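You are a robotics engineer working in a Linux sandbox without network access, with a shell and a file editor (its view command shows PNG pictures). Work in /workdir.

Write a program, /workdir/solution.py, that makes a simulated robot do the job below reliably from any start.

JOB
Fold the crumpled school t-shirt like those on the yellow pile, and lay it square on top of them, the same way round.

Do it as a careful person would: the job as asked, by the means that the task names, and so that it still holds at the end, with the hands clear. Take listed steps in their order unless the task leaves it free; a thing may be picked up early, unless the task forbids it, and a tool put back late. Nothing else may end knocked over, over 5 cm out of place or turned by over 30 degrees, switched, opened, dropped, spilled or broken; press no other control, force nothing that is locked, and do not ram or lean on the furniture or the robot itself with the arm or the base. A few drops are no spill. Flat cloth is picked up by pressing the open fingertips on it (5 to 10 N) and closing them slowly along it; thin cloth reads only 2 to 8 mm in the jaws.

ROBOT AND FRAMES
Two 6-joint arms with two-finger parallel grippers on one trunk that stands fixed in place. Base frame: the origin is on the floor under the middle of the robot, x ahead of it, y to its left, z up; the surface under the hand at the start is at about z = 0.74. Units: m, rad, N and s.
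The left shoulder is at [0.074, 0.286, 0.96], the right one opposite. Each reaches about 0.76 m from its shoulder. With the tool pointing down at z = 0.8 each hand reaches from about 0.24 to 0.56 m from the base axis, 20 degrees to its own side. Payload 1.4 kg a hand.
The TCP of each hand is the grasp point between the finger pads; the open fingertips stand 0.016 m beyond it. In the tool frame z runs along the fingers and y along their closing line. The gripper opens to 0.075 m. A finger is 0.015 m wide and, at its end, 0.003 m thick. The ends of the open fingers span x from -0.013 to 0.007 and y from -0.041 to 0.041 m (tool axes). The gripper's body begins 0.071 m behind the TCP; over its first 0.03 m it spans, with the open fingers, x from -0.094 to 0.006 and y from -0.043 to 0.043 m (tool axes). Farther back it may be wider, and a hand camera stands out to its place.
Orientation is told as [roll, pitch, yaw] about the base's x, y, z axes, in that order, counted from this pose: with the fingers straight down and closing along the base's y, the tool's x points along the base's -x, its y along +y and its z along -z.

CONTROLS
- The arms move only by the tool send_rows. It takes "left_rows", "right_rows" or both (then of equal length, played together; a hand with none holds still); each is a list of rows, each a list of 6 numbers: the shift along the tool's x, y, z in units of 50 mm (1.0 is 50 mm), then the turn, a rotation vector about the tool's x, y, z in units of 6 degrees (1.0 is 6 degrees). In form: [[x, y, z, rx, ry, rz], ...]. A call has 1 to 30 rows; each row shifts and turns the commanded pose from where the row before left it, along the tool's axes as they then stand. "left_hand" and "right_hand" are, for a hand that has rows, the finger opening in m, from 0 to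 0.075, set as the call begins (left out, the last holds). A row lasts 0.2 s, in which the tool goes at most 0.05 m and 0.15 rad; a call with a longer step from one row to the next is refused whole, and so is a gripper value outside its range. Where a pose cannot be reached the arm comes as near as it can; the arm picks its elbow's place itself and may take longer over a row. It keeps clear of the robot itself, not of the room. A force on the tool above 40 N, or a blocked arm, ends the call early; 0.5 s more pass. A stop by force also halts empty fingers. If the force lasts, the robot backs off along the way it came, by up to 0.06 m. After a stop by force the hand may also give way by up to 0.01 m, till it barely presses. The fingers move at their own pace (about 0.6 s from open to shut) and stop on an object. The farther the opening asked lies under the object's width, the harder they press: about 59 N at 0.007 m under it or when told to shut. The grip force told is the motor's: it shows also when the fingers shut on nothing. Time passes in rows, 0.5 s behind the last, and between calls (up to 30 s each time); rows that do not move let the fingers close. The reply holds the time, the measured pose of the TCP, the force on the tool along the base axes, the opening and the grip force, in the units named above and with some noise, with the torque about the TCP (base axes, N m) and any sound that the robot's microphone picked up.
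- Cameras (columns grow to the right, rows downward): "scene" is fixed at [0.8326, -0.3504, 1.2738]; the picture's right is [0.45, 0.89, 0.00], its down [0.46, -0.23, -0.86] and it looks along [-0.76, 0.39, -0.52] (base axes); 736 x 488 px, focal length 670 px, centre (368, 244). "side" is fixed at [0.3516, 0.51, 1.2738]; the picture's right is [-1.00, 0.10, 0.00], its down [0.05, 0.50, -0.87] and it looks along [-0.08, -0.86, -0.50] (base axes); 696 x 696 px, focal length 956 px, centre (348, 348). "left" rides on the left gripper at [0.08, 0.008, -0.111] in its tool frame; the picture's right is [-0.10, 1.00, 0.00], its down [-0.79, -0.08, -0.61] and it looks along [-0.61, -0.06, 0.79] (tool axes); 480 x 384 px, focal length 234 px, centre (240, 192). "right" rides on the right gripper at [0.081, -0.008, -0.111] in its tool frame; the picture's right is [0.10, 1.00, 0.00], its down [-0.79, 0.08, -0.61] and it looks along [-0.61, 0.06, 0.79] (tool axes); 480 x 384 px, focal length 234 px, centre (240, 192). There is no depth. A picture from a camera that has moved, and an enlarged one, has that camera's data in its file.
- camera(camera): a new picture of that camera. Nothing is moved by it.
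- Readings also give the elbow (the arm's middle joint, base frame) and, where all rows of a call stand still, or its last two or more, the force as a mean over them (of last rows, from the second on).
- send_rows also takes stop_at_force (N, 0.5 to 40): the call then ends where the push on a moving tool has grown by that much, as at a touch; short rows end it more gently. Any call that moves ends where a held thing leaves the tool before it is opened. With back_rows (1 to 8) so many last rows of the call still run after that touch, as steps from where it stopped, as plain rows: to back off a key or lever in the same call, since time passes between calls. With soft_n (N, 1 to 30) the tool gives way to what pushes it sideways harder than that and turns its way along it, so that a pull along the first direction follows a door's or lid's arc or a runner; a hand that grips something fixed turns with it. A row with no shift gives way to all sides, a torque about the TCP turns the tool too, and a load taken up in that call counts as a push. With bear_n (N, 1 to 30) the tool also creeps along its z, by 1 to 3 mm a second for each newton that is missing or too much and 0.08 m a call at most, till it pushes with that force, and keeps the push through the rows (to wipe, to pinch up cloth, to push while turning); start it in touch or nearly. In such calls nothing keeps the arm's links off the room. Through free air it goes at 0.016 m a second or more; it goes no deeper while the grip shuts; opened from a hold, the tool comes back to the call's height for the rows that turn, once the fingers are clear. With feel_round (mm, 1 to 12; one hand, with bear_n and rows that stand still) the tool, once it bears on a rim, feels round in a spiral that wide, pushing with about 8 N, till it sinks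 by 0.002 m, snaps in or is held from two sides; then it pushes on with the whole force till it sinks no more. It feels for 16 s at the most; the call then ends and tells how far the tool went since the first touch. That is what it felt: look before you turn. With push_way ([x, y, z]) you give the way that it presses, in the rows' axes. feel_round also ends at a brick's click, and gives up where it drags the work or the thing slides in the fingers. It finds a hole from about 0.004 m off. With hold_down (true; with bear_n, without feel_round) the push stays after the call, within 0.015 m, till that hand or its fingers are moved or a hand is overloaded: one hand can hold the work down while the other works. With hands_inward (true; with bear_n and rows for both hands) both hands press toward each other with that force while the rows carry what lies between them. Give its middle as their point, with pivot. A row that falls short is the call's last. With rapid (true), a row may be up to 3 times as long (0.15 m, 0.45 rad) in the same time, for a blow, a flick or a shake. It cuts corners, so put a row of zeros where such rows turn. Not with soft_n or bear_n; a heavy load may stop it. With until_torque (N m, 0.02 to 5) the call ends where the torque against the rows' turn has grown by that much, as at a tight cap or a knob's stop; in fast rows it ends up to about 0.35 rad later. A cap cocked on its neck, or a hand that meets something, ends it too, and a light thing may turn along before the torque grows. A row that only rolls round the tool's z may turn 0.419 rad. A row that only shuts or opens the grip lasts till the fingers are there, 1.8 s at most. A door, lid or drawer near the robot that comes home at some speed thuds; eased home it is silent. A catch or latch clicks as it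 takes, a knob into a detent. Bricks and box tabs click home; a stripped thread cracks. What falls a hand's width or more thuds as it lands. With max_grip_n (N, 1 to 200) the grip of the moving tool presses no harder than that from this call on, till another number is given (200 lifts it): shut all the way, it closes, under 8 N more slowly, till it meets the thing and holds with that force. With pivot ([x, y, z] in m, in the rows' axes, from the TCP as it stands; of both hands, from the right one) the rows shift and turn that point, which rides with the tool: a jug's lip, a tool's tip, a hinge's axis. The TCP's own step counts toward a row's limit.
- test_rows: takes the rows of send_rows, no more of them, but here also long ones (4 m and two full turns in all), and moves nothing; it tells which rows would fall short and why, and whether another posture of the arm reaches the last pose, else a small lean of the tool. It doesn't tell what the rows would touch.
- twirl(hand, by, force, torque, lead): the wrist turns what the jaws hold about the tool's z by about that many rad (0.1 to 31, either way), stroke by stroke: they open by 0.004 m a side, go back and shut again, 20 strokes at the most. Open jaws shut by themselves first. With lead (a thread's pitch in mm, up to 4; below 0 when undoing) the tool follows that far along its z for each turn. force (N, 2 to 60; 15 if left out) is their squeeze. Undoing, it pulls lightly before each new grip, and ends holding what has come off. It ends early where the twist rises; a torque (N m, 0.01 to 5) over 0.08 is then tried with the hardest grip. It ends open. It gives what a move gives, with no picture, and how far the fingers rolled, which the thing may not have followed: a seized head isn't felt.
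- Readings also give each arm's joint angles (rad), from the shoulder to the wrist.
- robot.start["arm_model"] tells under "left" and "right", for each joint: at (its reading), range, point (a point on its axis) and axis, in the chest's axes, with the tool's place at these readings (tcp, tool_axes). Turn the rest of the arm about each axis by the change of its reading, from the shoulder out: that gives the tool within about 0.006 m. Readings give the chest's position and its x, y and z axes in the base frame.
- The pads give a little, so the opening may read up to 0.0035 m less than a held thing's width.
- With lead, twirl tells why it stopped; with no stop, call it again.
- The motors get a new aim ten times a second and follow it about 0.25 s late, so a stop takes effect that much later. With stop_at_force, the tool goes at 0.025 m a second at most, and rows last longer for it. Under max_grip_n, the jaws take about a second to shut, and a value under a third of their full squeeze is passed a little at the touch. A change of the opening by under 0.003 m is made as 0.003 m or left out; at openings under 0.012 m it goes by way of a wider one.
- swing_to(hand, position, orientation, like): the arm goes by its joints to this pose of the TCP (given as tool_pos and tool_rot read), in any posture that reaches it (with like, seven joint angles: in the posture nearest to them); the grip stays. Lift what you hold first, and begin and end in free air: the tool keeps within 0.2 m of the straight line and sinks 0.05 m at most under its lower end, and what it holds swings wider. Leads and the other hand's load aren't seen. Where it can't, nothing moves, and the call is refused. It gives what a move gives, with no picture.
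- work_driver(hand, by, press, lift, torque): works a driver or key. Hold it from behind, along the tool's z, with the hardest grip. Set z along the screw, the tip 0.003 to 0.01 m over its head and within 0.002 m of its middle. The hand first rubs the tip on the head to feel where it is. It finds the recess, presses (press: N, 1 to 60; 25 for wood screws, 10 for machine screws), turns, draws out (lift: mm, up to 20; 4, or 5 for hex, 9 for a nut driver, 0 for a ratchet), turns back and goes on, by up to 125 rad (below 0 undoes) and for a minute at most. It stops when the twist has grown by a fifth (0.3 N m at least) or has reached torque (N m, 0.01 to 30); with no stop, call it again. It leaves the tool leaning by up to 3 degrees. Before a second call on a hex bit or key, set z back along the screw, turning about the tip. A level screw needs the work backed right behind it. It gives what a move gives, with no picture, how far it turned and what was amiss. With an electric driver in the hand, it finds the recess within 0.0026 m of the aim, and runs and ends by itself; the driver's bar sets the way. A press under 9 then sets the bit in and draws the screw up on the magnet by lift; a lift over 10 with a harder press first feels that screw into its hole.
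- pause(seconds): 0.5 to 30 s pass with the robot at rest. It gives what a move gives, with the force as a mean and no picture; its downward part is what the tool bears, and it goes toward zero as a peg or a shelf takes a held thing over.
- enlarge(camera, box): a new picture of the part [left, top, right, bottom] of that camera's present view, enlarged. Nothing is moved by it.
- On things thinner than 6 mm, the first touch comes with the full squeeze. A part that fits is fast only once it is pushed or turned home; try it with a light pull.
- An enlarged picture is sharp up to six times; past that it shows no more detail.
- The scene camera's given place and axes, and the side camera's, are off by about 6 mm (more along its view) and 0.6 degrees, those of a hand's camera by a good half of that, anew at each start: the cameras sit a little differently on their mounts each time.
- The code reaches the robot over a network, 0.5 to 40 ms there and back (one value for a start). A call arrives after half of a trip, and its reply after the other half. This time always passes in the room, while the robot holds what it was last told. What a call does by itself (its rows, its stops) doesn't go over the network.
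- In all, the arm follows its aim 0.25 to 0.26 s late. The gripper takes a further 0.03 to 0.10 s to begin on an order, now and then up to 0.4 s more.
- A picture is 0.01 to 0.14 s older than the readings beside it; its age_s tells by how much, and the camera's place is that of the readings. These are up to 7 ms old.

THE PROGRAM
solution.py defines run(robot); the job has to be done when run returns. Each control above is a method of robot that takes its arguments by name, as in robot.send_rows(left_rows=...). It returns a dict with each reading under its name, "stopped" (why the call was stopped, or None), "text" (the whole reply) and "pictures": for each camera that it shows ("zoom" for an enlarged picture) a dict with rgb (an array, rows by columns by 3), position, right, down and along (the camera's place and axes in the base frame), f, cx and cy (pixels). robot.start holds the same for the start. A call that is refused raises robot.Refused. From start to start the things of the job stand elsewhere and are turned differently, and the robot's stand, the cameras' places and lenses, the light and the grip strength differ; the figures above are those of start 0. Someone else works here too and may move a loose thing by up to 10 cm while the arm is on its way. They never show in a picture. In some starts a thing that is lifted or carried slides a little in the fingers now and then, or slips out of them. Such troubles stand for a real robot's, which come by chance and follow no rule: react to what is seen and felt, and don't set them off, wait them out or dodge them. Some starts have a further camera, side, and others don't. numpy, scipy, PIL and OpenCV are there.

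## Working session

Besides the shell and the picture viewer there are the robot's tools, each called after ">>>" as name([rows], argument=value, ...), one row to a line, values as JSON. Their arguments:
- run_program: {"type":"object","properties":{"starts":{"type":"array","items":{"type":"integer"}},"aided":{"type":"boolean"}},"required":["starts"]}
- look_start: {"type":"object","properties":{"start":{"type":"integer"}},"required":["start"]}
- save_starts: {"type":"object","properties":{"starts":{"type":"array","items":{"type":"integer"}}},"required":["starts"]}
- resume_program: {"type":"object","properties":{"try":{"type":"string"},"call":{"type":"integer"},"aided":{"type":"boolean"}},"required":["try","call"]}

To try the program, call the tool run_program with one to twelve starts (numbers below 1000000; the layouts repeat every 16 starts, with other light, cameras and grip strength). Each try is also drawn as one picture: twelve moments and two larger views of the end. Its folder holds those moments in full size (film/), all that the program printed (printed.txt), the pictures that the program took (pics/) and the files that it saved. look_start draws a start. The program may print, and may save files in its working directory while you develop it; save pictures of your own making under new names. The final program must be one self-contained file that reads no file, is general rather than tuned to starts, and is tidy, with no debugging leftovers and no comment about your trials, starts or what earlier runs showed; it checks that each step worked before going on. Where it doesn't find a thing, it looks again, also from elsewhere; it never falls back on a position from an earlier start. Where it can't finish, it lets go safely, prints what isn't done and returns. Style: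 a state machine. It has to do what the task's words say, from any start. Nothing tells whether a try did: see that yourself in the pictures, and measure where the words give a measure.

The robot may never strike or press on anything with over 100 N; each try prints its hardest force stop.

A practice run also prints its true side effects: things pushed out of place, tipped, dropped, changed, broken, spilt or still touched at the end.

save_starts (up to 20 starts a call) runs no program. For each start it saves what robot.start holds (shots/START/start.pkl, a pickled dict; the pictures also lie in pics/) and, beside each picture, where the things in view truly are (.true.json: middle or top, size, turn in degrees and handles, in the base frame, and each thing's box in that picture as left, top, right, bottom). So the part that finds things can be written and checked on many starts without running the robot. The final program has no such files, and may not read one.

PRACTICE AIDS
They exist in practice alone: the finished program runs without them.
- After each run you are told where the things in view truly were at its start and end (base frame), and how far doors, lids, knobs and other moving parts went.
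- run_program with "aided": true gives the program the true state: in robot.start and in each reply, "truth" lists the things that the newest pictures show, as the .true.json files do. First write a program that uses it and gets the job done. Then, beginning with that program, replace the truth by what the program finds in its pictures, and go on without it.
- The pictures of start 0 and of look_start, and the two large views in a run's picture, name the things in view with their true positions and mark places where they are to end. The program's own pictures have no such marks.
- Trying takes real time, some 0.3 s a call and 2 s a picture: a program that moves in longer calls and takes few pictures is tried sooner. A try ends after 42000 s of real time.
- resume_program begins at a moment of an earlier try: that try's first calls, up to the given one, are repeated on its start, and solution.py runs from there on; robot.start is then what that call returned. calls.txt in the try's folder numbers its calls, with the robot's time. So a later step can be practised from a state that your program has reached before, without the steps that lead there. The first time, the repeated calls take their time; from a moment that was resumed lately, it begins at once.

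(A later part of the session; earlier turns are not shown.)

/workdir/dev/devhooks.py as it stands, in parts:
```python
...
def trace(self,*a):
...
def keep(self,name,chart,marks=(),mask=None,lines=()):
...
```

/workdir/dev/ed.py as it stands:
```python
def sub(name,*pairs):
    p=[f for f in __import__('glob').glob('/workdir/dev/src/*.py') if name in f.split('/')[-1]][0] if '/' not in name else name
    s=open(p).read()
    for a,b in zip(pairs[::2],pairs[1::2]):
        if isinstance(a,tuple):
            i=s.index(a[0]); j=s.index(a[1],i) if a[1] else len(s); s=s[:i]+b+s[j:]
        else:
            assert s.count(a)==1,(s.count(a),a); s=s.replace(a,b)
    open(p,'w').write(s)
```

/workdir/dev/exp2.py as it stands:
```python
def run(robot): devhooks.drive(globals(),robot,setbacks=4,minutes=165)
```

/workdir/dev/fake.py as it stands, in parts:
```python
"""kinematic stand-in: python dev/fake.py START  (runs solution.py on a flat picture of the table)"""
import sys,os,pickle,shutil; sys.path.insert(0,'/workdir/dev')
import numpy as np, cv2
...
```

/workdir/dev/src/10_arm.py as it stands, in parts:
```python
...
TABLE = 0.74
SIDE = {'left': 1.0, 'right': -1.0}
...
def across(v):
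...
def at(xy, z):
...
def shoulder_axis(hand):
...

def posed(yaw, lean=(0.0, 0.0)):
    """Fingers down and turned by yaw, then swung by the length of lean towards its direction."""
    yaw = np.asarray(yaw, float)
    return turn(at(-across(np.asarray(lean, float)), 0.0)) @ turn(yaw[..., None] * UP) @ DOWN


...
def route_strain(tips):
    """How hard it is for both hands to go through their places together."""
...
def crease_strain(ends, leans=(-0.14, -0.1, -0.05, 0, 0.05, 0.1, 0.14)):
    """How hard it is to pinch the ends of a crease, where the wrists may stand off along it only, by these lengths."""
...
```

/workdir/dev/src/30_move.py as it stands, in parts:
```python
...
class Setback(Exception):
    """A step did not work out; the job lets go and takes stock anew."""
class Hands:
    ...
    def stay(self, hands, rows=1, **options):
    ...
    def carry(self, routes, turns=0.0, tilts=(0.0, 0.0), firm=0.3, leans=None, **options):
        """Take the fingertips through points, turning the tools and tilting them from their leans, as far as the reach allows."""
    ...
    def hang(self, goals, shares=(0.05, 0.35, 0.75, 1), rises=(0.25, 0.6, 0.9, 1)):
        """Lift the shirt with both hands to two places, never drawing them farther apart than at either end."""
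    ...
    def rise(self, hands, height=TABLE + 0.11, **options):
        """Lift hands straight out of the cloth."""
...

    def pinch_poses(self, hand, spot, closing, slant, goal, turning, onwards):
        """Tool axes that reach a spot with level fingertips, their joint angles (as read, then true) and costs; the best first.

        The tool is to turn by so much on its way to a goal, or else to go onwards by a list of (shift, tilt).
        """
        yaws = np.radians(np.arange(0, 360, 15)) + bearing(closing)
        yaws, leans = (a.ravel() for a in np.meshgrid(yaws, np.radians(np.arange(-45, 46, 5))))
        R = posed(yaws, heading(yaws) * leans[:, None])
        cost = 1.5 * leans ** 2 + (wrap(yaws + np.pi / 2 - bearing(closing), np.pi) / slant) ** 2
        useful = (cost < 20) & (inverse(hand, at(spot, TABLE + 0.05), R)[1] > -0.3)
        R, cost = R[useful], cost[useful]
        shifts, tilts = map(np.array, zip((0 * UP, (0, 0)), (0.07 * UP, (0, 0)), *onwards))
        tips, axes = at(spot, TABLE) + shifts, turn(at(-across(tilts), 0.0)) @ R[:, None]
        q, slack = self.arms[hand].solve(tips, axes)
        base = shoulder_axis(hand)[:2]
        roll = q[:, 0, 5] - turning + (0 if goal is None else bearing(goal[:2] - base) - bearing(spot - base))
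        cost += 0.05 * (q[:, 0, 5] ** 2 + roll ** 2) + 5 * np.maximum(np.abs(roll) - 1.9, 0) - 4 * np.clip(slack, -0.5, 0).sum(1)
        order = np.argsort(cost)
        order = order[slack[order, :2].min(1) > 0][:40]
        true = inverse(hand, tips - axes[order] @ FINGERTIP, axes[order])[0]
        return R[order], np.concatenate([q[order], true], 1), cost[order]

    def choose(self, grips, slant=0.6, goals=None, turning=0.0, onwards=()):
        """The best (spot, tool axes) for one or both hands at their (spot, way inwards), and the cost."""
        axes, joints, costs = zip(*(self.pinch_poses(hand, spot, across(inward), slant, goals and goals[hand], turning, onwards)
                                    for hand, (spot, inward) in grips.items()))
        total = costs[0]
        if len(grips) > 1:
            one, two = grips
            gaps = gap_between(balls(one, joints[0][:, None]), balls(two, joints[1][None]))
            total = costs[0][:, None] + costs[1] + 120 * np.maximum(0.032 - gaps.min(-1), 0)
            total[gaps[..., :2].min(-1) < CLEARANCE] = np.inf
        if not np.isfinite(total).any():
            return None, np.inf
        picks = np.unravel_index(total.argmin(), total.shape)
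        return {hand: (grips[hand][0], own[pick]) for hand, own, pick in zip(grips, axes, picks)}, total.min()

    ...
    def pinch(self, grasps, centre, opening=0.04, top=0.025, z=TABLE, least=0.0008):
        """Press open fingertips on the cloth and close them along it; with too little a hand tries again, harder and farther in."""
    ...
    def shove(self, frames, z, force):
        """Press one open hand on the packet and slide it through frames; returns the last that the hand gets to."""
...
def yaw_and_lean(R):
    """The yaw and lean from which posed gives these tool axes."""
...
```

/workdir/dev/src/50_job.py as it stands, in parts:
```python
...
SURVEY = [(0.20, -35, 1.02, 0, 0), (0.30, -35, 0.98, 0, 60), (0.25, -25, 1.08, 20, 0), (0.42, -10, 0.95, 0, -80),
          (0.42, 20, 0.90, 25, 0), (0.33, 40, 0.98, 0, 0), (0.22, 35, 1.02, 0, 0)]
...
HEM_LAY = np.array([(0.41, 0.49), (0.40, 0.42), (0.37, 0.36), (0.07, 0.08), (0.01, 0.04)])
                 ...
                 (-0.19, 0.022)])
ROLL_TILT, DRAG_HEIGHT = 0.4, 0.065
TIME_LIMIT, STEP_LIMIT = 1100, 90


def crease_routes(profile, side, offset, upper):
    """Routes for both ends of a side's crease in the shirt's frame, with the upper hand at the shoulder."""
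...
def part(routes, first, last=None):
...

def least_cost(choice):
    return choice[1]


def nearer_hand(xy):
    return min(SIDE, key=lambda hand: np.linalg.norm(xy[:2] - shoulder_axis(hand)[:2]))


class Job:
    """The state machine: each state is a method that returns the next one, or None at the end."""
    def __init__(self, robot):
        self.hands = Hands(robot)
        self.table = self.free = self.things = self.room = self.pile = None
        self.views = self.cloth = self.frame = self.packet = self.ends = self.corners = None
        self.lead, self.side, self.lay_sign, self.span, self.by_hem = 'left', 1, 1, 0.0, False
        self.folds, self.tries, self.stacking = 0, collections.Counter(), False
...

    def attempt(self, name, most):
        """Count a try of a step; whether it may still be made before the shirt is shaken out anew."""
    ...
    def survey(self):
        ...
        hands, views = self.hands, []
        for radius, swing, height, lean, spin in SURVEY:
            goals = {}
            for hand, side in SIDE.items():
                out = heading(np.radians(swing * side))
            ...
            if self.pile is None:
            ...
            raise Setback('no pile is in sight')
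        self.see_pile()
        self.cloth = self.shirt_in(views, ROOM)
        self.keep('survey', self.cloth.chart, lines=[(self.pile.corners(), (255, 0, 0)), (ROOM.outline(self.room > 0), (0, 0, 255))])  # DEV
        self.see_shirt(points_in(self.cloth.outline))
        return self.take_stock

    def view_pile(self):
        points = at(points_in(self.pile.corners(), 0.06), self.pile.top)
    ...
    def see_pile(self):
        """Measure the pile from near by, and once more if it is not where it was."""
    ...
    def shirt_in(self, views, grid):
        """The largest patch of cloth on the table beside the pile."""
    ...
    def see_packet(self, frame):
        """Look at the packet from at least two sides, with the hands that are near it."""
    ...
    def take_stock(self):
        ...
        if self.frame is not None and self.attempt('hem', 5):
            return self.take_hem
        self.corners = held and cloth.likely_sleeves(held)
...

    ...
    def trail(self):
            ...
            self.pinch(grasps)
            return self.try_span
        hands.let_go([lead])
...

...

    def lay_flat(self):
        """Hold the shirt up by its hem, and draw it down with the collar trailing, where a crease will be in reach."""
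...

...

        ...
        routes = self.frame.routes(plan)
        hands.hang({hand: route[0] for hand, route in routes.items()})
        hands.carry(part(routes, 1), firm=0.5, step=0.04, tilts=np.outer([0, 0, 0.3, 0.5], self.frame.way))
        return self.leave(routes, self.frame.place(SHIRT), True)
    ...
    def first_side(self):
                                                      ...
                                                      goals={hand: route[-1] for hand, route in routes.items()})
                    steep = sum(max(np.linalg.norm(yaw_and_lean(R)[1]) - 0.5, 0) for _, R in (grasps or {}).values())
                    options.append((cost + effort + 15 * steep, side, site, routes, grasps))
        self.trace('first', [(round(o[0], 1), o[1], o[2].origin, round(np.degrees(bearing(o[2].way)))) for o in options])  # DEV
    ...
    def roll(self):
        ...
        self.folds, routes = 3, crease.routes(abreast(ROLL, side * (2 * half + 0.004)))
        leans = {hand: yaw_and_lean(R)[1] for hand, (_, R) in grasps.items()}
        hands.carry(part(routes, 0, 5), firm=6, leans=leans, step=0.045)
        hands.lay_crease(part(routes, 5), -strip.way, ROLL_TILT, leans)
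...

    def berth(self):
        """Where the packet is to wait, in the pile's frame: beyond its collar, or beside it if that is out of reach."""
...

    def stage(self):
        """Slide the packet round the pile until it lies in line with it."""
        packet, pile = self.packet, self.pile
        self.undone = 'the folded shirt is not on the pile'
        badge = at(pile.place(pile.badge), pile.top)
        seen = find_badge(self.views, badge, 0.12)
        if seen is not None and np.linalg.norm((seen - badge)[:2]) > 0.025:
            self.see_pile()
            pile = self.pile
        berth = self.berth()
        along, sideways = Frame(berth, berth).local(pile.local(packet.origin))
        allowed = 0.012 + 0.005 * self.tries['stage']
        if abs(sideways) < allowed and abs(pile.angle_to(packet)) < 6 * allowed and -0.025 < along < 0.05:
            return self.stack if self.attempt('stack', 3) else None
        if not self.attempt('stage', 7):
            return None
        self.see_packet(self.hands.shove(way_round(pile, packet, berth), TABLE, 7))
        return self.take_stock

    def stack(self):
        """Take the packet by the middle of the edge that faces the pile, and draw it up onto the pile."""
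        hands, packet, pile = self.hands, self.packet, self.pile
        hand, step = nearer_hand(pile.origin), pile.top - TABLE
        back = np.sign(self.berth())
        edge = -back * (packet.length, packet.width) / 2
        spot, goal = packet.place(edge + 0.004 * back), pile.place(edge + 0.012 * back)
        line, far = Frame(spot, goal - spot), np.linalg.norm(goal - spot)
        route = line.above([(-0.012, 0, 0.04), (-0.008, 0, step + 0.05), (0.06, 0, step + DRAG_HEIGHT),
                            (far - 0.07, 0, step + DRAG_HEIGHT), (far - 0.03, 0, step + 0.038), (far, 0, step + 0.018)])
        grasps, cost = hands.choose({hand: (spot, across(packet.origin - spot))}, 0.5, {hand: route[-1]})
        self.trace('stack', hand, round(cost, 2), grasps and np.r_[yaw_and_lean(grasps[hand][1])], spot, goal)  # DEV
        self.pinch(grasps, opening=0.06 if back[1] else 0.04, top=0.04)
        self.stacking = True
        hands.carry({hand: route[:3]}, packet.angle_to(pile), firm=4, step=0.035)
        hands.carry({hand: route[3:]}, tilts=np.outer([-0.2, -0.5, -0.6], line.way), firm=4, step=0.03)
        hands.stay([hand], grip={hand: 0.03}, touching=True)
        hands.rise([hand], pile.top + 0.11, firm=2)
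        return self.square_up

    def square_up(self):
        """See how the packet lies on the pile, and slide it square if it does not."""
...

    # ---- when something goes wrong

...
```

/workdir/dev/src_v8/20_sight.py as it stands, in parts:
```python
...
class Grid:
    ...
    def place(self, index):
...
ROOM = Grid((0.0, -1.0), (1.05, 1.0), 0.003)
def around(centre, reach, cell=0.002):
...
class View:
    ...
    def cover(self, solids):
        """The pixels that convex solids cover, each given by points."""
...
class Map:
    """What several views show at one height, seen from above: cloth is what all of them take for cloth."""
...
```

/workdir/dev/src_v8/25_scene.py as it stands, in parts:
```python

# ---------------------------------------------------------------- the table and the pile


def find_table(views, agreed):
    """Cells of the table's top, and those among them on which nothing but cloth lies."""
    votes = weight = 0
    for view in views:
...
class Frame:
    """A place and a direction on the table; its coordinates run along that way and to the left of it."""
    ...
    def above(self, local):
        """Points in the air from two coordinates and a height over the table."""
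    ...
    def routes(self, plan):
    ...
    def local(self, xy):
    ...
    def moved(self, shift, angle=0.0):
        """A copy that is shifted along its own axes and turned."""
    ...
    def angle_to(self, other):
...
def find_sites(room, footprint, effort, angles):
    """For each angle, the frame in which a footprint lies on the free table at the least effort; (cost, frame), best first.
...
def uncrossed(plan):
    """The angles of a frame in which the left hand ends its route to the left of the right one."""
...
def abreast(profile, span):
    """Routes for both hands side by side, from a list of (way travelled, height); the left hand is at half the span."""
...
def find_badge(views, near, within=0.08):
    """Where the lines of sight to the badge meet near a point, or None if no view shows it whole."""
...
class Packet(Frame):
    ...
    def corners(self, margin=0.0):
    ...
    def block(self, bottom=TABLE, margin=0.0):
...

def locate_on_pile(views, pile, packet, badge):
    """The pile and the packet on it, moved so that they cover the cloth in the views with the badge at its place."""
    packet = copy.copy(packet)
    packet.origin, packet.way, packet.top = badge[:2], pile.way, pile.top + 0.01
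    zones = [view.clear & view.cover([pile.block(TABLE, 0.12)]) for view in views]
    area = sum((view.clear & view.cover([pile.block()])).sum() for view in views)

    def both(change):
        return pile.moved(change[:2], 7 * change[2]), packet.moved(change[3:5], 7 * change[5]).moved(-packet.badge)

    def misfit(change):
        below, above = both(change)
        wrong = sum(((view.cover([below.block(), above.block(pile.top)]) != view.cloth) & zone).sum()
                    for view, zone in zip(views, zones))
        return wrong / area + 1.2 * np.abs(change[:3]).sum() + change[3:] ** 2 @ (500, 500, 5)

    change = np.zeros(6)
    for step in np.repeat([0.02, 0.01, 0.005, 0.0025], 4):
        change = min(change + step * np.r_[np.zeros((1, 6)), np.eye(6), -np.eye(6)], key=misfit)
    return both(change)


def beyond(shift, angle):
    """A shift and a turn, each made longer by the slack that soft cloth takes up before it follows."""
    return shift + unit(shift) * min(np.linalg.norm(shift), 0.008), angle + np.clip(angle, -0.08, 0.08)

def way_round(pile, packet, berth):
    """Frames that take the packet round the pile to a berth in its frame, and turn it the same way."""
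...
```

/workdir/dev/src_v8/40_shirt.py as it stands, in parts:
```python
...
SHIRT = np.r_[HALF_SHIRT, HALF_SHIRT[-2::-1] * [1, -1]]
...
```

```bash
cd /workdir && cat > /tmp/e3.py <<'EOF'
import sys; sys.path.insert(0,'/workdir/dev')
from ed import sub
sub('25_scene',
("def locate_on_pile","def beyond"),
'''def locate_on_pile(views, pile, packet, badge):
    """The pile and the packet on it, moved to cover the cloth in the views with the badge at its place; and the share they miss."""
    packet = copy.copy(packet)
    packet.origin, packet.way, packet.top = badge[:2], pile.way, pile.top + 0.01
    zones = [view.clear & view.cover([pile.block(TABLE, 0.12)]) for view in views]
    area = sum((view.clear & view.cover([pile.block()])).sum() for view in views)

    def both(change):
        return pile.moved(change[:2], 7 * change[2]), packet.moved(change[3:5], 7 * change[5]).moved(-packet.badge)

    def missed(below, above):
        return sum(((view.cover([below.block(), above.block(pile.top)]) != view.cloth) & zone).sum()
                   for view, zone in zip(views, zones)) / area

    def misfit(change):
        return missed(*both(change)) + 1.2 * np.abs(change[:3]).sum() + change[3:] ** 2 @ (500, 500, 5)

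    change = np.zeros(6)
    for step in np.repeat([0.02, 0.01, 0.005, 0.0025], 4):
        change = min(change + step * np.r_[np.zeros((1, 6)), np.eye(6), -np.eye(6)], key=misfit)
    return *both(change), missed(*both(change))


''',
("def way_round",""),
'''def find_berth(pile, packet):
    """Where the packet is to wait with its fold towards the pile: beyond its collar, or off a corner if that is out of reach."""
    base = shoulder_axis(nearer_hand(pile.origin))[:2]
    fold, side = pile.moved((pile.length / 2 + BERTH_GAP, 0)), np.sign(pile.local(base)[1])
    if np.linalg.norm(fold.origin - base) > 0.68:
        fold = pile.moved((pile.length / 2 + 0.011, side * (pile.width / 2 + 0.04)), side * np.pi / 4)
    return fold.moved((packet.length / 2, 0))


def way_round(pile, packet, berth):
    """Frames that take the packet round the pile to its berth."""
    shares, start, end = np.linspace(0, 1, 13), pile.local(packet.origin), pile.local(berth.origin)
    shift, angle = beyond(end - start, packet.angle_to(berth))
    line, askew = start + shares[:, None] * shift, angle * np.minimum(1.4 * shares, 1) - packet.angle_to(berth)
    keep_out = np.array([(pile.length + packet.length) / 2 + BERTH_GAP, pile.width + 0.07])
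    keep_out = keep_out * (np.abs(end) / keep_out).max() + np.outer(np.minimum(0.07 * np.abs(askew), 0.035), (1, 0))
    line[1:] /= np.minimum((np.abs(line) / keep_out).max(1), 1)[1:, None]
    return [pile.moved(*step) for step in zip(line, pile.angle_to(berth) + askew)]
''',
'''# ---------------------------------------------------------------- the table and the pile

''','''# ---------------------------------------------------------------- the table and the pile

# The gap between the pile and the folded shirt that waits to be drawn onto it.
BERTH_GAP = 0.032

''')
sub('10_arm','''def posed(yaw''','''def nearer_hand(xy):
    return min(SIDE, key=lambda hand: np.linalg.norm(xy[:2] - shoulder_axis(hand)[:2]))


def posed(yaw''')
sub('50_job',
'''def nearer_hand(xy):
    return min(SIDE, key=lambda hand: np.linalg.norm(xy[:2] - shoulder_axis(hand)[:2]))


''','',
"""ROLL_TILT, DRAG_HEIGHT = 0.4, 0.065
TIME_LIMIT, STEP_LIMIT = 1100, 90
""","""ROLL_TILT = 0.4
# The packet's fold on its way onto the pile: share of the way, height over the pile, the swerve that swings a packet from
# off a corner into line, share of the tool's turn, and its tilt.
DRAG = np.array([(-0.05, 0.005, 0, 0, 0), (-0.03, 0.05, 0, 0, 0), (0.25, 0.065, 0.06, 0, 0), (0.5, 0.065, 0.125, 0.2, 0.1),
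                 (0.72, 0.065, 0.1, 0.6, 0.2), (0.88, 0.038, 0.05, 0.9, 0.5), (1, 0.018, 0, 1, 0.6)])
TIME_LIMIT, STEP_LIMIT = 1000, 120
""",
"""        for radius, swing, height, lean, spin in SURVEY:
            goals = {}
""","""        for radius, swing, height, lean, spin in SURVEY + np.array([0, 10, 0, 0, 0]) * self.tries['survey']:
            goals = {}
""",
"""        self.see_pile()
        self.cloth = self.shirt_in(views, ROOM)
""","""        self.see_pile()
        self.trace('flat site', round(self.flat_site(0.3)[0], 2))  # DEV
        if self.flat_site(0.3)[0] > 1.8:
            self.room = None
            raise Setback('too little of the table is in reach of both hands')
        self.cloth = self.shirt_in(views, ROOM)
""",
("    def lay_flat(self)","        hands.hang({hand: route[0] for hand, route in routes.items()})\n        hands.carry(part(routes, 1), firm=0.5"),
'''    def flat_site(self, span):
        """The effort, frame and routes for laying the shirt down from its hem, such that a crease will be in reach."""
        plan = abreast(HEM_LAY, span)
        creases = [crease_routes([(0, 0)], side, 0.09, upper) for side in (1, -1) for upper in SIDE]

        def effort(place):
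            return route_strain(place(plan)) + np.min([crease_strain(place(ends)) for ends in creases], 0)

        cost, site = find_sites(self.room, SHIRT, effort, uncrossed(plan))[0]
        return cost, site, site.routes(plan)

    def lay_flat(self):
        """Hold the shirt up by its hem, and draw it down with the collar trailing."""
        hands = self.hands
        self.frame, routes = self.flat_site(self.side * min(self.span, 0.3))[1:]
        self.trace('lay site', self.frame.origin, self.frame.way)  # DEV
''',
("    def berth(self)","    # ---- when something goes wrong"),
'''    def stage(self):
        """Slide the packet round the pile until it lies in its berth."""
        self.undone = 'the folded shirt is not on the pile'
        badge = at(self.pile.place(self.pile.badge), self.pile.top)
        seen = find_badge(self.views, badge, 0.12)
        if seen is not None and np.linalg.norm((seen - badge)[:2]) > 0.025:
            self.see_pile()
        berth, allowed = find_berth(self.pile, self.packet), 0.012 + 0.005 * self.tries['stage']
        along, sideways = berth.local(self.packet.origin)
        if abs(sideways) < allowed and abs(berth.angle_to(self.packet)) < 6 * allowed and -0.002 - 0.4 * allowed < along < 0.05:
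            return self.stack if self.attempt('stack', 3) else self.take_tip
        if not self.attempt('stage', 7):
            return self.take_tip
        self.see_packet(self.hands.shove(way_round(self.pile, self.packet, berth), TABLE, 7))
        return self.take_stock

    def stack(self):
        """Take the packet by the middle of its fold, and draw it up onto the pile."""
        hands, packet, pile = self.hands, self.packet, self.pile
        hand, (shares, heights, swerves, turns, tilts) = nearer_hand(pile.origin), DRAG.T
        spot, goal = packet.place((0.004 - packet.length / 2, 0)), pile.place((0.012 - packet.length / 2, 0))
        way = np.c_[shares * np.linalg.norm(goal - spot), swerves * pile.angle_to(find_berth(pile, packet))]
        route = at(Frame(spot, goal - spot).place(way), pile.top + heights)
        grasps, cost = hands.choose({hand: (spot, across(packet.way))}, 0.5, {hand: route[-1]}, packet.angle_to(pile))
        self.trace('stack', hand, round(cost, 2), grasps and np.r_[yaw_and_lean(grasps[hand][1])], spot, goal)  # DEV
        self.pinch(grasps, top=0.04)
        self.stacking = True
        hands.carry({hand: route}, turns * packet.angle_to(pile), np.outer(tilts, pile.way), 4, leans_of(grasps), step=0.032)
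        hands.stay([hand], grip={hand: 0.03}, touching=True)
        hands.rise([hand], pile.top + 0.11, firm=2)
        return self.square_up

    def square_up(self):
        """See how the packet lies on the pile; slide it square if it is not, and take it off again if it is spoilt."""
        views = self.view_pile()
        self.badge = find_badge(views, at(self.pile.place(self.packet.badge), self.pile.top + 0.015), 0.12)
        if self.badge is None or self.badge[2] < self.pile.top + 0.008:
            if self.attempt('look', 1):
                return self.square_up
            self.stacking = False
            raise Setback('the shirt does not show on the pile')
        pile, packet, missed = locate_on_pile(views, self.pile, self.packet, self.badge)
        shift, askew = packet.local(pile.origin), packet.angle_to(pile)
        error = np.linalg.norm(shift) + 0.11 * abs(askew)
        self.trace('on pile', self.badge, 'pile', pile.origin, round(self.pile.angle_to(pile), 3), 'shift', shift, round(askew, 3), round(error, 3), 'missed', round(missed, 3))  # DEV
        self.keep('stacked', Map(views, around(pile.origin, 0.24), pile.top + 0.008), lines=[(pile.corners(), (255, 0, 0)), (packet.corners(), (0, 0, 255))])  # DEV
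        if error > 0.014 + 0.003 * self.tries['square'] and missed < 0.25 and self.attempt('square', 4):
            shift, askew = beyond(shift, askew)
            self.hands.shove([packet.moved(share * shift, share * askew) for share in np.linspace(0, 1, 4)], pile.top + 0.006, 3.5)
            return self.square_up
        if error > 0.03 or missed > 0.16:
            self.undone = 'the shirt does not lie neatly on the pile'
            return self.take_back
        self.undone = None
        return None

    def take_back(self):
        """Pinch the spoilt packet at its badge, to lift it off the pile."""
        self.lead, spot = nearer_hand(self.badge), self.badge[:2]
        grasps = self.hands.choose({self.lead: (spot, self.pile.way)}, 2.0, z=self.pile.top)[0]
        self.hands.pinch(grasps, self.pile.origin, top=0.05, z=self.pile.top + 0.006)
        self.hands.rise([self.lead], TABLE + 0.36)
        return self.start_afresh

''',
"""        leans = {hand: yaw_and_lean(R)[1] for hand, (_, R) in grasps.items()}
""","""        leans = leans_of(grasps)
""",
"""                    steep = sum(max(np.linalg.norm(yaw_and_lean(R)[1]) - 0.5, 0) for _, R in (grasps or {}).values())
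""","""                    steep = sum(max(np.linalg.norm(lean) - 0.5, 0) for lean in leans_of(grasps or {}).values())
""",
'''def least_cost(choice):''','''def leans_of(grasps):
    return {hand: yaw_and_lean(R)[1] for hand, (_, R) in grasps.items()}


def least_cost(choice):''',
"self.views = self.cloth = self.frame = self.packet = self.ends = self.corners = None","self.views = self.cloth = self.frame = self.packet = self.badge = self.ends = self.corners = None")
sub('30_move',
"def pinch_poses(self, hand, spot, closing, slant, goal, turning, onwards):","def pinch_poses(self, hand, spot, closing, slant, goal, turning, onwards, z):",
"at(spot, TABLE + 0.05), R)[1] > -0.3)","at(spot, z + 0.05), R)[1] > -0.3)",
"tips, axes = at(spot, TABLE) + shifts,","tips, axes = at(spot, z) + shifts,",
"turning=0.0, onwards=()):","turning=0.0, onwards=(), z=TABLE):",
"goals and goals[hand], turning, onwards)","goals and goals[hand], turning, onwards, z)")
EOF
python /tmp/e3.py; cat dev/dryall.sh; cat dev/fake.py; cat dev/replay.py; cat dev/build.py
```

```text
#!/bin/bash
export OMP_NUM_THREADS=1 OPENBLAS_NUM_THREADS=1
echo $@ | tr ' ' '\n' | xargs -P2 -I{} sh -c 'python /workdir/dev/fake.py {} > /tmp/fake_{}.out 2>&1'
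for s in $@; do echo "== $s: $(grep -c BAD /tmp/fake_$s.out) bad, $(grep -c ARMS /tmp/fake_$s.out) arms; $(tail -2 /tmp/fake_$s.out | tr '\n' ' ')"; grep -E 'SETBACK|PATH|Error' /tmp/fake_start$s/log.txt | grep -v "'scene'" | sed 's/survey take_tip start_afresh trail trail spread take_corners spread//' | cut -c1-250; done
"""kinematic stand-in: python dev/fake.py START  (runs solution.py on a flat picture of the table)"""
import sys,os,pickle,shutil; sys.path.insert(0,'/workdir/dev')
import numpy as np, cv2
S=int(sys.argv[1]); d=f'/tmp/fake_start{S}'; shutil.rmtree(d,ignore_errors=True); os.makedirs(d); os.chdir(d)
ns={'__name__':'solution'}; exec(compile(open('/workdir/solution.py').read(),'solution.py','exec'),ns); globals().update({k:v for k,v in ns.items() if k!='__name__'})
PILE={0:(.355,-.465,0),1:(.355,-.715,0),2:(.305,-.415,0),3:(.305,-.715,0),9:(.305,-.115,0),4:(.715,.305,90),13:(.815,.305,90),12:(.686,-.254,45),5:(.405,-.665,0),6:(.405,-.515,0),7:(.405,-.415,0),8:(.405,-.315,0),10:(.405,-.715,0)}[S%16]
G=Grid((-0.3,-1.2),(1.3,1.2),0.003); rng=np.random.default_rng(0)
TEX=np.exp(blur(rng.normal(size=G.shape),2)*0.12)[...,None]*np.array([190,180,160])
w=heading(np.radians(PILE[2])); P=lambda a,b: np.array(PILE[:2])+np.multiply.outer(a,w)+np.multiply.outer(b,across(w))
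rect=lambda a,b,c,e: P(np.array([a,a,b,b]),np.array([c,e,e,c]))
TEX[~G.fill(rect(-.18,.52,-.27,1.13))]*=0.45; TEX[G.fill(rect(.225,.485,.795,1.055))]=(50,110,110)
REL=TABLE+0.09*ROOM.fill(rect(.215,.495,.785,1.065))+0.04*ROOM.fill(rect(-.11,.11,-.09,.09))
class Fake:
    class Refused(Exception): pass
    def __init__(s):
        s.pose={'left':(np.array([.27,.05,.98]),DOWN),'right':(np.array([.33,-.22,.98]),DOWN)}; s.w={h:.075 for h in SIDE}; s.t=0
        c=P(0.05,0.42); s.cloth=c+heading(np.linspace(0,6.2,9))*np.array([.1,.13,.08,.09,.1,.08,.1,.09,.1])[:,None]; s.corners=s.cloth[:4]; s.badge=None; s.span=0.47; s.start=s.read()
    def read(s):
        r={'time':round(s.t,2),'stopped':None,'text':''}
        for h,(p,R) in s.pose.items():
            d=s.pose['left'][0]-s.pose['right'][0]
            if max(s.w.values())<0.004 and p[2]>1.1 and np.linalg.norm(d)>s.span: p=p-SIDE[h]*unit(d)*(np.linalg.norm(d)-s.span)*0.4
            r.update({h+'_tool_pos':p.tolist(),h+'_tool_rot':Rotation.from_matrix(R@DOWN).as_euler('xyz').tolist(),h+'_width':s.w[h],h+'_force':[0,0,9]})
        return r
    def send_rows(s,**k):
        n=0; lim=3 if k.get('rapid') else 1; track={}
        for h in SIDE:
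            if h+'_rows' not in k: continue
            rows=np.array(k[h+'_rows']); n=len(rows); assert n<=30; track[h]=[]
            if h+'_hand' in k:
                if k[h+'_hand']>0 and s.w[h]<0.004: s.drop(h)
                s.w[h]=max(k[h+'_hand'],0.003)
            for row in rows:
                assert np.linalg.norm(row[:3])<=lim+1e-6 and np.linalg.norm(row[3:])*np.radians(6)<=0.15*lim+1e-6,row
                p,R=s.pose[h]; s.pose[h]=p+R@row[:3]*.05,R@turn(row[3:]*np.radians(6)); q,ins=inverse(h,*s.pose[h]); track[h].append(q)
                og=own_gap(h,q,REL)
                if ins<0 or og<-0.005: print('BAD',round(s.t,1),h,s.pose[h][0].round(3),q.round(2),round(ins,3),round(og,3))
        b=[balls(h,np.array(track.get(h,[inverse(h,*s.pose[h])[0]]))) for h in SIDE]
        if gap_between(*b).min()<0.004: print('ARMS',round(s.t,1),gap_between(*b).min().round(3))
        s.t+=0.2*n+0.5
        return s.read()
    def drop(s,h): pass
    def camera(s,camera):
        p,R=s.pose[camera]; sd=SIDE[camera]; ax=np.array([[-0.1*sd,.995,0],[-.785,-.079*sd,-.615],[-.612,-.061*sd,.789]])@R.T; c=p+R@(HAND_CAMERA+[0,.008*sd,0])
        uv=np.moveaxis(np.indices((384,480))[::-1],0,-1); rays=at((uv-[239.5,191.5])/233.6,1.0)@ax
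        hit=lambda z: G.index(c+rays*((z-c[2])/np.minimum(rays[...,2:],-1e-3)))[...,::-1].astype('f4')
        T=TEX.copy()
        if s.cloth is not None: T[G.fill(s.cloth)]=(170,140,50)
        if s.badge is not None: T[np.linalg.norm(G.xy-s.badge,axis=-1)<0.022]=(70,95,55)
        im=cv2.remap(T.astype('f4'),hit(TABLE),None,1)
        box=G.fill(rect(-.105,.105,-.087,.087)).astype('f4')
        for z in(.745,.76,.78): im[cv2.remap(box,hit(z),None,1)>.5]=(170,140,50)
        im[cv2.remap((np.linalg.norm(G.xy-P(-.035,0.),axis=-1)<.025).astype('f4'),hit(.78),None,1)>.5]=(70,95,55)
        if hasattr(s,'top'):
            im[cv2.remap(G.fill(rect(-.11+s.top,.11+s.top,-.091,.091)).astype('f4'),hit(.795),None,1)>.5]=(170,140,50)
            im[cv2.remap((np.linalg.norm(G.xy-P(-.035+s.top,0.),axis=-1)<.025).astype('f4'),hit(.795),None,1)>.5]=(70,95,55)
        r=s.read(); r['pictures']={camera:dict(rgb=im.astype('u1'),position=c,right=ax[0],down=ax[1],along=ax[2],f=233.6,cx=240,cy=192)}
        r['truth']=[dict(own_corners=at(s.corners,.74).tolist(),neck=at(s.corners[2:].mean(0),.74).tolist(),lies_open=0,top_z=0)]
        return r
f=Fake(); see=Job.see_shirt; state=dict(spreads=0,up=S<16)
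def see_shirt(j,*a,**k):
    fr=sys._getframe(1); name=fr.f_code.co_name; L=fr.f_locals
    if name=='see_packet':
        F=L['frame'].moved((0.004,0.003),0.02); f.cloth=F.place(box((-.11,.11),(-.091,.091))); f.badge=F.place((-0.035,0)); f.F=F
    if name=='trail': f.cloth=L['site'].place([(0.28,0),(0,0.07),(-0.17,0),(0,-0.07)]); f.badge=None
    if name=='leave':
        up=sys._getframe(2); site=up.f_locals.get('site')
        if up.f_code.co_name=='lay_down':
            state['spreads']+=1
            if state['spreads']==1: f.cloth=site.place([(0.22,0.26),(-0.1,0.1),(0.22,-0.26)])
            else: F=Frame(site.place((-0.15,0)),site.way); f.cloth=F.place(BODY); f.badge=None
            if state['spreads']==3: state['up']=True
        else: f.cloth=j.frame.place(SHIRT); f.badge=j.frame.place((0.28,0)) if state['up'] else None
    if name=='first_side': F=L['site']; f.cloth=F.place(HALF_FOLDED*(1,-L['side'])); f.badge=F.place((0.28,0))
    if name=='second_side': F=L['frame']; f.cloth=F.place(box((0,0.425),(-0.091,0.091))); f.badge=F.place((0.28,0))
    return see(j,*a,**k)
Job.see_shirt=see_shirt
sq=Job.square_up
def square_up(j):
    f.cloth=f.badge=None; f.top=getattr(f,'top',0.03)*0.5
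    return sq(j)
Job.square_up=square_up
import time; t0=time.process_time()
ns['run'](f); print('robot time',round(f.t),'cpu',round(time.process_time()-t0))
"""replay.py state.z ... : runs one state kinematically, printing bad rows"""
import sys,os; A=[os.path.abspath(a) for a in sys.argv[1:]]; sys.path.insert(0,'/workdir/dev'); os.makedirs('/tmp/rp',exist_ok=True); os.chdir('/tmp/rp')
ns={'__name__':'solution'}; exec(compile(open('/workdir/solution.py').read(),'solution.py','exec'),ns); globals().update({k:v for k,v in ns.items() if k!='__name__'})
import devhooks,time,traceback
class Stop(Exception): pass
class Kin:
    class Refused(Exception): pass
    def __init__(s,job): s.job=job; s.pose={h:job.hands[h].aim for h in SIDE}; s.w={h:job.hands[h].width for h in SIDE}; s.start={}; s.t=0
    def send_rows(s,**k):
        track={h:[inverse(h,*s.pose[h])] for h in SIDE}
        for h in SIDE:
            if h+'_hand' in k: s.w[h]=max(k[h+'_hand'],0.003)
            if h+'_rows' in k: track[h]=[]
            for row in np.array(k.get(h+'_rows',[])):
                p,R=s.pose[h]; s.pose[h]=p+R@row[:3]*.05,R@turn(row[3:]*np.radians(6)); track[h].append(inverse(h,*s.pose[h]))
        q={h:np.array([t[0] for t in track[h]]) for h in SIDE}
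        print('  n',max(map(len,q.values())),'gap',gap_between(*(balls(h,q[h]) for h in SIDE)).min().round(3),*[f"{h[0]} in {min(t[1] for t in track[h]):.2f} own {own_gap(h,q[h],s.job.hands[h].relief).min():.3f} {s.pose[h][0].round(2)}" for h in SIDE if h+'_rows' in k])
        r={'time':0,'stopped':None,'text':''}
        for h,(p,R) in s.pose.items(): r.update({h+'_tool_pos':p.tolist(),h+'_tool_rot':Rotation.from_matrix(R@DOWN).as_euler('xyz').tolist(),h+'_width':s.w[h],h+'_force':[0,0,9]})
        return r
    def camera(s,**k): raise Stop
Job.keep=lambda *a,**k:None; devhooks.log=lambda *a: print('   ',*a) if not str(a[0]).startswith('   ') else None
for f in A:
    job,name,n,truth=devhooks.load(ns,f); print(f.split('runs/')[-1]); t=time.time()
    for h in SIDE:
        if not hasattr(job.hands[h],'relief'): job.hands[h].relief=np.full(ROOM.shape,TABLE)
    job.hands.robot=devhooks.Link(Kin(job)); state=getattr(job,name)
    try:
        for k in range(int(os.environ.get('N',2))): state=state(); print('  ->',state.__name__)
    except Stop: pass
    except Setback as e: print('  SETBACK',e)
    print('  cpu',round(time.time()-t,1))
#!/usr/bin/env python3
"""build.py [final] [exp.py]: concatenates src into solution.py"""
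import sys,glob,re
src=''.join(open(f).read().rstrip('\n')+'\n\n' for f in sorted(glob.glob('/workdir/dev/src/*.py'))).rstrip('\n')+'\n'
if 'final' in sys.argv:
    src=''.join(l for l in src.splitlines(True) if not l.rstrip().endswith('# DEV'))
else:
    src+="\nimport sys; sys.path.insert(0,'/workdir/dev')\nimport devhooks; devhooks.install(globals())\n"
    for a in sys.argv[1:]: src+=open(a).read()
open('/workdir/solution.py','w').write(src)
compile(src,'solution.py','exec')
```

```bash
cd /workdir && for d in runs/029_start*; do echo "$d $(grep -E '^\[.*END' $d/log.txt | cut -c1-30) $(grep PATH $d/log.txt | sed 's/PATH survey take_tip start_afresh//; s/lay_down/LD/g; s/lay_flat/LF/g; s/take_corners/tc/g; s/take_hem/hem/g; s/square_up/sq/g; s/try_span/span/g')"; done; head -c 600 runs/029_start32/calls.txt; ls runs/029_start32 | head -30
```

```text
runs/029_start28 [199 308s 6290] END None the s  trail trail span LD hem LF first_side second_side roll stage stage stage stack sq sq sq sq sq
runs/029_start32 [194 343s 7900] END None None  trail trail span trail span LD hem LF turn_over spread LD hem LF first_side second_side roll stage stage stack sq sq
runs/029_start33 [187 301s 6541] END recover th  trail trail span LD tc spread LD tc ! recover tc ! recover tc ! recover take_tip start_afresh trail trail span trail span LD tc ! recover tc !
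runs/029_start34 [199 361s 7441] END None None  trail trail span LD tc spread LD hem LF turn_over spread LD hem LF first_side second_side roll stage stage stage stack sq sq
runs/029_start35 [316 570s 9818] END None None  trail trail span LD hem LF turn_over spread LD hem LF first_side take_sleeves spread LD hem LF take_tip start_afresh trail trail span LD hem LF first_side second_side roll stage stage stage stack sq sq sq sq sq
runs/029_start37 [332 554s 8895] END recover th  trail trail span LD tc spread LD ! recover ! recover hem LF first_side second_side take_tip start_afresh trail trail span LD tc ! recover tc spread LD hem LF first_side second_side roll stage stage stage stack ! recover stage stack !
runs/029_start38 [240 466s 9947] END take_hem t  trail trail span LD tc spread LD hem LF turn_over spread LD hem LF first_side take_tip start_afresh trail trail span LD tc spread LF hem LF tc spread LD hem LF turn_over spread LD
runs/029_start39 [155 282s 6336] END None None  trail trail span LD hem LF first_side second_side roll stage stage stack sq sq
runs/029_start40 [164 286s 6659] END None None  trail trail span LD tc spread LD hem LF first_side second_side roll stage stage stack sq sq
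runs/029_start41 [152 232s 3910] END recover th  trail trail ! recover take_tip start_afresh trail trail span LD tc ! recover tc ! recover tc ! recover tc !
runs/029_start42 [246 437s 8771] END None None  trail trail span trail span LD tc spread LD hem LF turn_over spread LD hem LF first_side second_side roll stage stage stage stack sq sq sq sq sq
runs/029_start47 [180 323s 6814] END None None  trail trail span LD tc spread LD hem LF first_side second_side roll stage stage stack sq sq sq
1 1.6 s send_rows
2 1.7 s camera
3 1.7 s camera
4 3.8 s send_rows
5 3.8 s camera
6 3.8 s camera
7 5.6 s send_rows
8 5.6 s camera
9 5.6 s camera
10 7.7 s send_rows
11 7.7 s camera
12 7.7 s camera
13 10.3 s send_rows
14 10.3 s camera
15 10.3 s camera
16 11.9 s send_rows
17 12.0 s camera
18 12.0 s camera
19 13.4 s send_rows
20 13.4 s camera
21 13.4 s camera
22 21.8 s send_rows
23 21.9 s camera
24 24.1 s send_rows
25 24.1 s camera
26 25.9 s send_rows
27 26.0 s camera
28 32.6 s send_rows
29 32.7 s camera
30 32.7 s camera
31 38.1 s send_rows
32 39.3 s send_rows
33 40.2 s send_rows
34 41.9 s send_rowcalls.txt
film
film.png
log.txt
m0027_survey.pkl
m0027_survey.png
m0030_stock.pkl
m0030_stock.png
m0037_trail.pkl
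m0037_trail.png
m0045_trail.pkl
m0045_trail.png
m0058_trail.pkl
m0058_trail.png
m0075_stock.pkl
m0075_stock.png
m0086_stock.pkl
m0086_stock.png
m0099_stock.pkl
m0099_stock.png
m0114_stock.pkl
m0114_stock.png
m0128_first.pkl
m0128_first.png
m0139_packet.pkl
m0139_packet.png
m0156_packet.pkl
m0156_packet.png
m0166_packet.pkl
m0166_packet.png
```

```bash
cd /workdir && python - <<'EOF'
import sys; sys.path.insert(0,'/workdir/dev')
from ed import sub
sub('50_job',"TIME_LIMIT, STEP_LIMIT = 1000, 120\n","# Seconds after which the job is given up: while the shirt is being opened out, and while it is being folded.\nOPENING_TIME, FOLDING_TIME, STEP_LIMIT = 850, 1000, 150\n",
"job.hands.time > TIME_LIMIT:","job.hands.time > (FOLDING_TIME if job.folds else OPENING_TIME):")
EOF
sed -i 's/\.795/.797/g' dev/fake.py; python dev/build.py && time dev/dryall.sh 0 3 4 9 10 12 13 24
```

```text
== 0: 0 bad, 0 arms;               ^^^ AttributeError: 'Fake' object has no attribute 'n' 
== 3: 0 bad, 0 arms;               ^^^ AttributeError: 'Fake' object has no attribute 'n' 
== 4: 0 bad, 0 arms;               ^^^ AttributeError: 'Fake' object has no attribute 'n' 
== 9: 0 bad, 0 arms;               ^^^ AttributeError: 'Fake' object has no attribute 'n' 
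== 10: 0 bad, 0 arms;               ^^^ AttributeError: 'Fake' object has no attribute 'n' 
== 12: 0 bad, 0 arms;               ^^^ AttributeError: 'Fake' object has no attribute 'n' 
== 13: 0 bad, 0 arms;               ^^^ AttributeError: 'Fake' object has no attribute 'n' 
== 24: 0 bad, 0 arms;               ^^^ AttributeError: 'Fake' object has no attribute 'n' grep: /tmp/fake_start0/log.txt: No such file or directory
grep: /tmp/fake_start3/log.txt: No such file or directory
grep: /tmp/fake_start4/log.txt: No such file or directory
grep: /tmp/fake_start9/log.txt: No such file or directory
grep: /tmp/fake_start10/log.txt: No such file or directory
grep: /tmp/fake_start12/log.txt: No such file or directory
grep: /tmp/fake_start13/log.txt: No such file or directory
grep: /tmp/fake_start24/log.txt: No such file or directory

real	0m3.385s
user	0m4.890s
sys	0m0.757s
```

```bash
cd /workdir && python dev/build.py dev/exp2.py && time dev/dryall.sh 0 3 4 9 10 12 13 24; grep -h "flat site" /tmp/fake_start{0,3,4,9,10,12,13,24}/log.txt
```

```text
== 0: 0 bad, 0 arms; None None robot time 233 cpu 42 
PATH survey take_tip start_afresh trail trail try_span lay_down take_corners spread lay_down take_hem lay_flat first_side second_side roll stage stage stack square_up square_up
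== 3: 0 bad, 0 arms; None None robot time 262 cpu 48 
PATH survey take_tip start_afresh trail trail try_span lay_down take_corners spread lay_down take_hem lay_flat first_side second_side roll stage stage stage stack square_up square_up
== 4: 0 bad, 0 arms; None the shirt is not folded robot time 64 cpu 24 
[27 19s 8] SETBACK survey too little of the table is in reach of both hands
[55 40s 16] SETBACK survey too little of the table is in reach of both hands
[83 61s 24] SETBACK survey too little of the table is in reach of both hands
PATH survey ! recover survey ! recover survey ! recover
== 9: 0 bad, 0 arms; None None robot time 234 cpu 41 
PATH survey take_tip start_afresh trail trail try_span lay_down take_corners spread lay_down take_hem lay_flat first_side second_side roll stage stage stack square_up square_up
== 10: 0 bad, 0 arms; None None robot time 253 cpu 49 
PATH survey take_tip start_afresh trail trail try_span lay_down take_corners spread lay_down take_hem lay_flat first_side second_side roll stage stage stage stack square_up square_up
== 12: 0 bad, 0 arms; None None robot time 239 cpu 46 
PATH survey take_tip start_afresh trail trail try_span lay_down take_corners spread lay_down take_hem lay_flat first_side second_side roll stage stage stage stack square_up square_up
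== 13: 0 bad, 0 arms; None the shirt is not folded robot time 67 cpu 30 
[27 18s 11] SETBACK survey too little of the table is in reach of both hands
[61 44s 22] SETBACK survey too little of the table is in reach of both hands
[89 64s 31] SETBACK survey too little of the table is in reach of both hands
PATH survey ! recover survey ! recover survey ! recover
== 24: 0 bad, 0 arms; None None robot time 270 cpu 52 
PATH survey take_tip start_afresh trail trail try_span lay_down take_corners spread lay_down take_hem lay_flat turn_over spread lay_down take_hem lay_flat first_side second_side roll stage stage stack square_up square_up
[27 19s 10] flat site 0.32
[33 24s 14] flat site 0.56
[27 19s 8] flat site 3.2
[55 40s 16] flat site 3.07
[83 61s 24] flat site 3.0
[27 19s 9] flat site 0.48
[33 23s 11] flat site 0.52
[27 18s 11] flat site 0.38
[27 18s 11] flat site 2.47
[61 44s 22] flat site 2.47
[89 64s 30] flat site 2.47
[27 19s 10] flat site 0.35
real	3m11.661s
user	5m14.897s
sys	0m22.908s
```

```bash
cd /workdir && ls runs/029_start28/*.z | tail -14; N=1 python dev/replay.py $(ls runs/029_start28/state_*_stage.z | head -1) $(ls runs/029_start33/state_*_take_corners.z | tail -2) $(ls runs/029_start41/state_*_take_corners.z | tail -1) $(ls runs/029_start42/state_*_stack.z | tail -1) 2>&1 | cut -c1-200; grep -A14 "STATE stack" /tmp/fake_start12/log.txt | cut -c1-200
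```

```text
runs/029_start28/state_0103_take_stock.z
runs/029_start28/state_0121_stage.z
runs/029_start28/state_0121_take_stock.z
runs/029_start28/state_0130_stage.z
runs/029_start28/state_0130_take_stock.z
runs/029_start28/state_0138_stack.z
runs/029_start28/state_0138_stage.z
runs/029_start28/state_0138_take_stock.z
runs/029_start28/state_0146_square_up.z
runs/029_start28/state_0157_square_up.z
runs/029_start28/state_0168_square_up.z
runs/029_start28/state_0179_square_up.z
runs/029_start28/state_0190_square_up.z
runs/029_start28/state_0196_end.z
029_start28/state_0121_stage.z
    [0 0s 1] shove left 1.78 11 13 [ 1.92   0.119 -0.328] [-1.135  0.324 -0.696] hold [-0.062  0.02 ] [ 0.606 -0.017  0.74 ] -3.05 [0.093 0.288]
  n 18 gap 0.086 l in 0.15 own 0.097 [0.44 0.23 0.82] r in 0.19 own 0.060 [ 0.29 -0.36  1.  ]
  n 3 gap 0.479 l in 0.15 own 0.031 [0.44 0.23 0.76]
  n 2 gap 0.479 l in 0.15 own 0.031 [0.44 0.23 0.76]
  n 29 gap 0.356 l in 0.16 own 0.014 [0.6  0.   0.75]
  n 1 gap 0.374 l in 0.17 own 0.014 [0.6  0.   0.75]
  n 4 gap 0.298 l in 0.23 own 0.039 [ 0.6  -0.    0.86]
  n 9 gap 0.059 l in 0.18 own 0.168 [0.47 0.04 1.09] r in 0.23 own 0.090 [ 0.52 -0.13  1.12]
  cpu 2.1
029_start33/state_0171_take_corners.z
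  n 10 gap 0.161 l in 0.16 own 0.060 [0.29 0.36 1.  ] r in 0.22 own 0.114 [ 0.48 -0.26  0.83]
  n 3 gap 0.48 r in 0.39 own 0.047 [ 0.48 -0.26  0.76]
  n 2 gap 0.48 r in 0.51 own 0.047 [ 0.48 -0.26  0.76]
  n 1 gap 0.48 r in 0.51 own 0.047 [ 0.48 -0.26  0.76]
  -> trail
  cpu 0.3
029_start33/state_0187_take_corners.z
  n 11 gap 0.091 l in 0.19 own 0.060 [0.29 0.36 1.  ] r in 0.12 own 0.114 [ 0.48 -0.26  0.83]
  n 3 gap 0.48 r in 0.38 own 0.048 [ 0.48 -0.26  0.76]
  n 2 gap 0.48 r in 0.50 own 0.048 [ 0.48 -0.26  0.76]
  n 1 gap 0.48 r in 0.50 own 0.048 [ 0.48 -0.26  0.76]
  -> trail
  cpu 0.4
029_start41/state_0152_take_corners.z
  n 11 gap 0.074 l in 0.35 own 0.114 [0.48 0.26 0.83] r in 0.19 own 0.060 [ 0.29 -0.36  1.  ]
  n 3 gap 0.48 l in 0.49 own 0.048 [0.49 0.26 0.76]
  n 2 gap 0.48 l in 0.61 own 0.048 [0.49 0.26 0.76]
  n 1 gap 0.48 l in 0.61 own 0.048 [0.49 0.26 0.76]
  -> trail
  cpu 0.4
029_start42/state_0185_stack.z
    [0 0s 0] stack right 1.21 [-1.286  0.221 -0.754] [ 0.546 -0.714] [ 0.309 -0.718]
  n 9 gap 0.478 l in 0.19 own 0.060 [0.29 0.36 1.  ] r in 0.18 own 0.074 [ 0.54 -0.7   0.82]
  n 3 gap 0.478 r in 0.22 own 0.008 [ 0.54 -0.7   0.75]
  n 2 gap 0.478 r in 0.24 own 0.008 [ 0.54 -0.7   0.75]
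  n 1 gap 0.478 r in 0.24 own 0.008 [ 0.54 -0.7   0.75]
  n 15 gap 0.478 r in 0.12 own 0.028 [ 0.3 -0.7  0.8]
  n 1 gap 0.48 r in 0.48 own 0.028 [ 0.3 -0.7  0.8]
  n 3 gap 0.482 r in 0.53 own 0.069 [ 0.3  -0.7   0.89]
  -> square_up
  cpu 0.4
[142 207s 42] STATE stack
[142 207s 43] stack right 1.21 [0.345 0.739 0.266] [ 0.691 -0.062] [ 0.618 -0.322]
   143 209.7s dt2.5 real0 l n10 tip[0.294 0.36  0.981] lag[ 0. -0. -0.] F[0, 0, 9] w0.075 | r n10 tip[ 0.691 -0.062  0.81 ] lag[-0.  0.  0.] F[0, 0, 9] w0.04 ['rapid', 'right_hand'] 
   144 210.8s dt1.1 real0 r n3 tip[ 0.691 -0.062  0.744] lag[-0.  0.  0.] F[0, 0, 9] w0.04 [] 
   145 211.7s dt0.9 real0 r n2 tip[ 0.691 -0.062  0.744] lag[-0.  0.  0.] F[0, 0, 9] w0.04 ['bear_n'] 
   146 212.4s dt0.7 real0 r n1 tip[ 0.691 -0.062  0.744] lag[-0.  0.  6.] F[0, 0, 9] w0.003 ['max_grip_n', 'right_hand'] 
   147 216.3s dt3.9 real0 r n17 tip[ 0.618 -0.322  0.805] lag[-0. -0.  6.] F[0, 0, 9] w0.003 [] 
   148 217.0s dt0.7 real0 r n1 tip[ 0.618 -0.322  0.805] lag[0. 0. 0.] F[0, 0, 9] w0.03 ['right_hand'] 
   149 218.1s dt1.1 real0 r n3 tip[ 0.618 -0.322  0.891] lag[0. 0. 0.] F[0, 0, 9] w0.03 [] 
[149 218s 43] STATE square_up
   150 220.4s dt2.3 real0 r n9 tip[ 0.441 -0.251  1.177] lag[0. 0. 0.] F[0, 0, 9] w0.075 ['rapid', 'right_hand'] 
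   152 221.9s dt1.5 real0 r n5 tip[ 0.556 -0.259  1.114] lag[0. 0. 0.] F[0, 0, 9] w0.075 ['rapid', 'right_hand'] 
   154 223.6s dt1.7 real0 r n6 tip[ 0.587 -0.214  1.024] lag[0. 0. 0.] F[0, 0, 9] w0.075 ['rapid', 'right_hand'] 
[155 224s 45] on pile [ 0.672 -0.268  0.796] pile [ 0.688 -0.255] 0.0 shift [-0.018  0.001] 0.053 0.024 missed 0.034
[155 224s 45] stacked truth [[0.5243704909609775, 0.07834018715767732, 0.74], [0.5172452253882487, 0.16930327695273578, 0.74], [0.42603407718522496, 0.15832288829282587, 0.74], [0.3627467251247218, 0.
```

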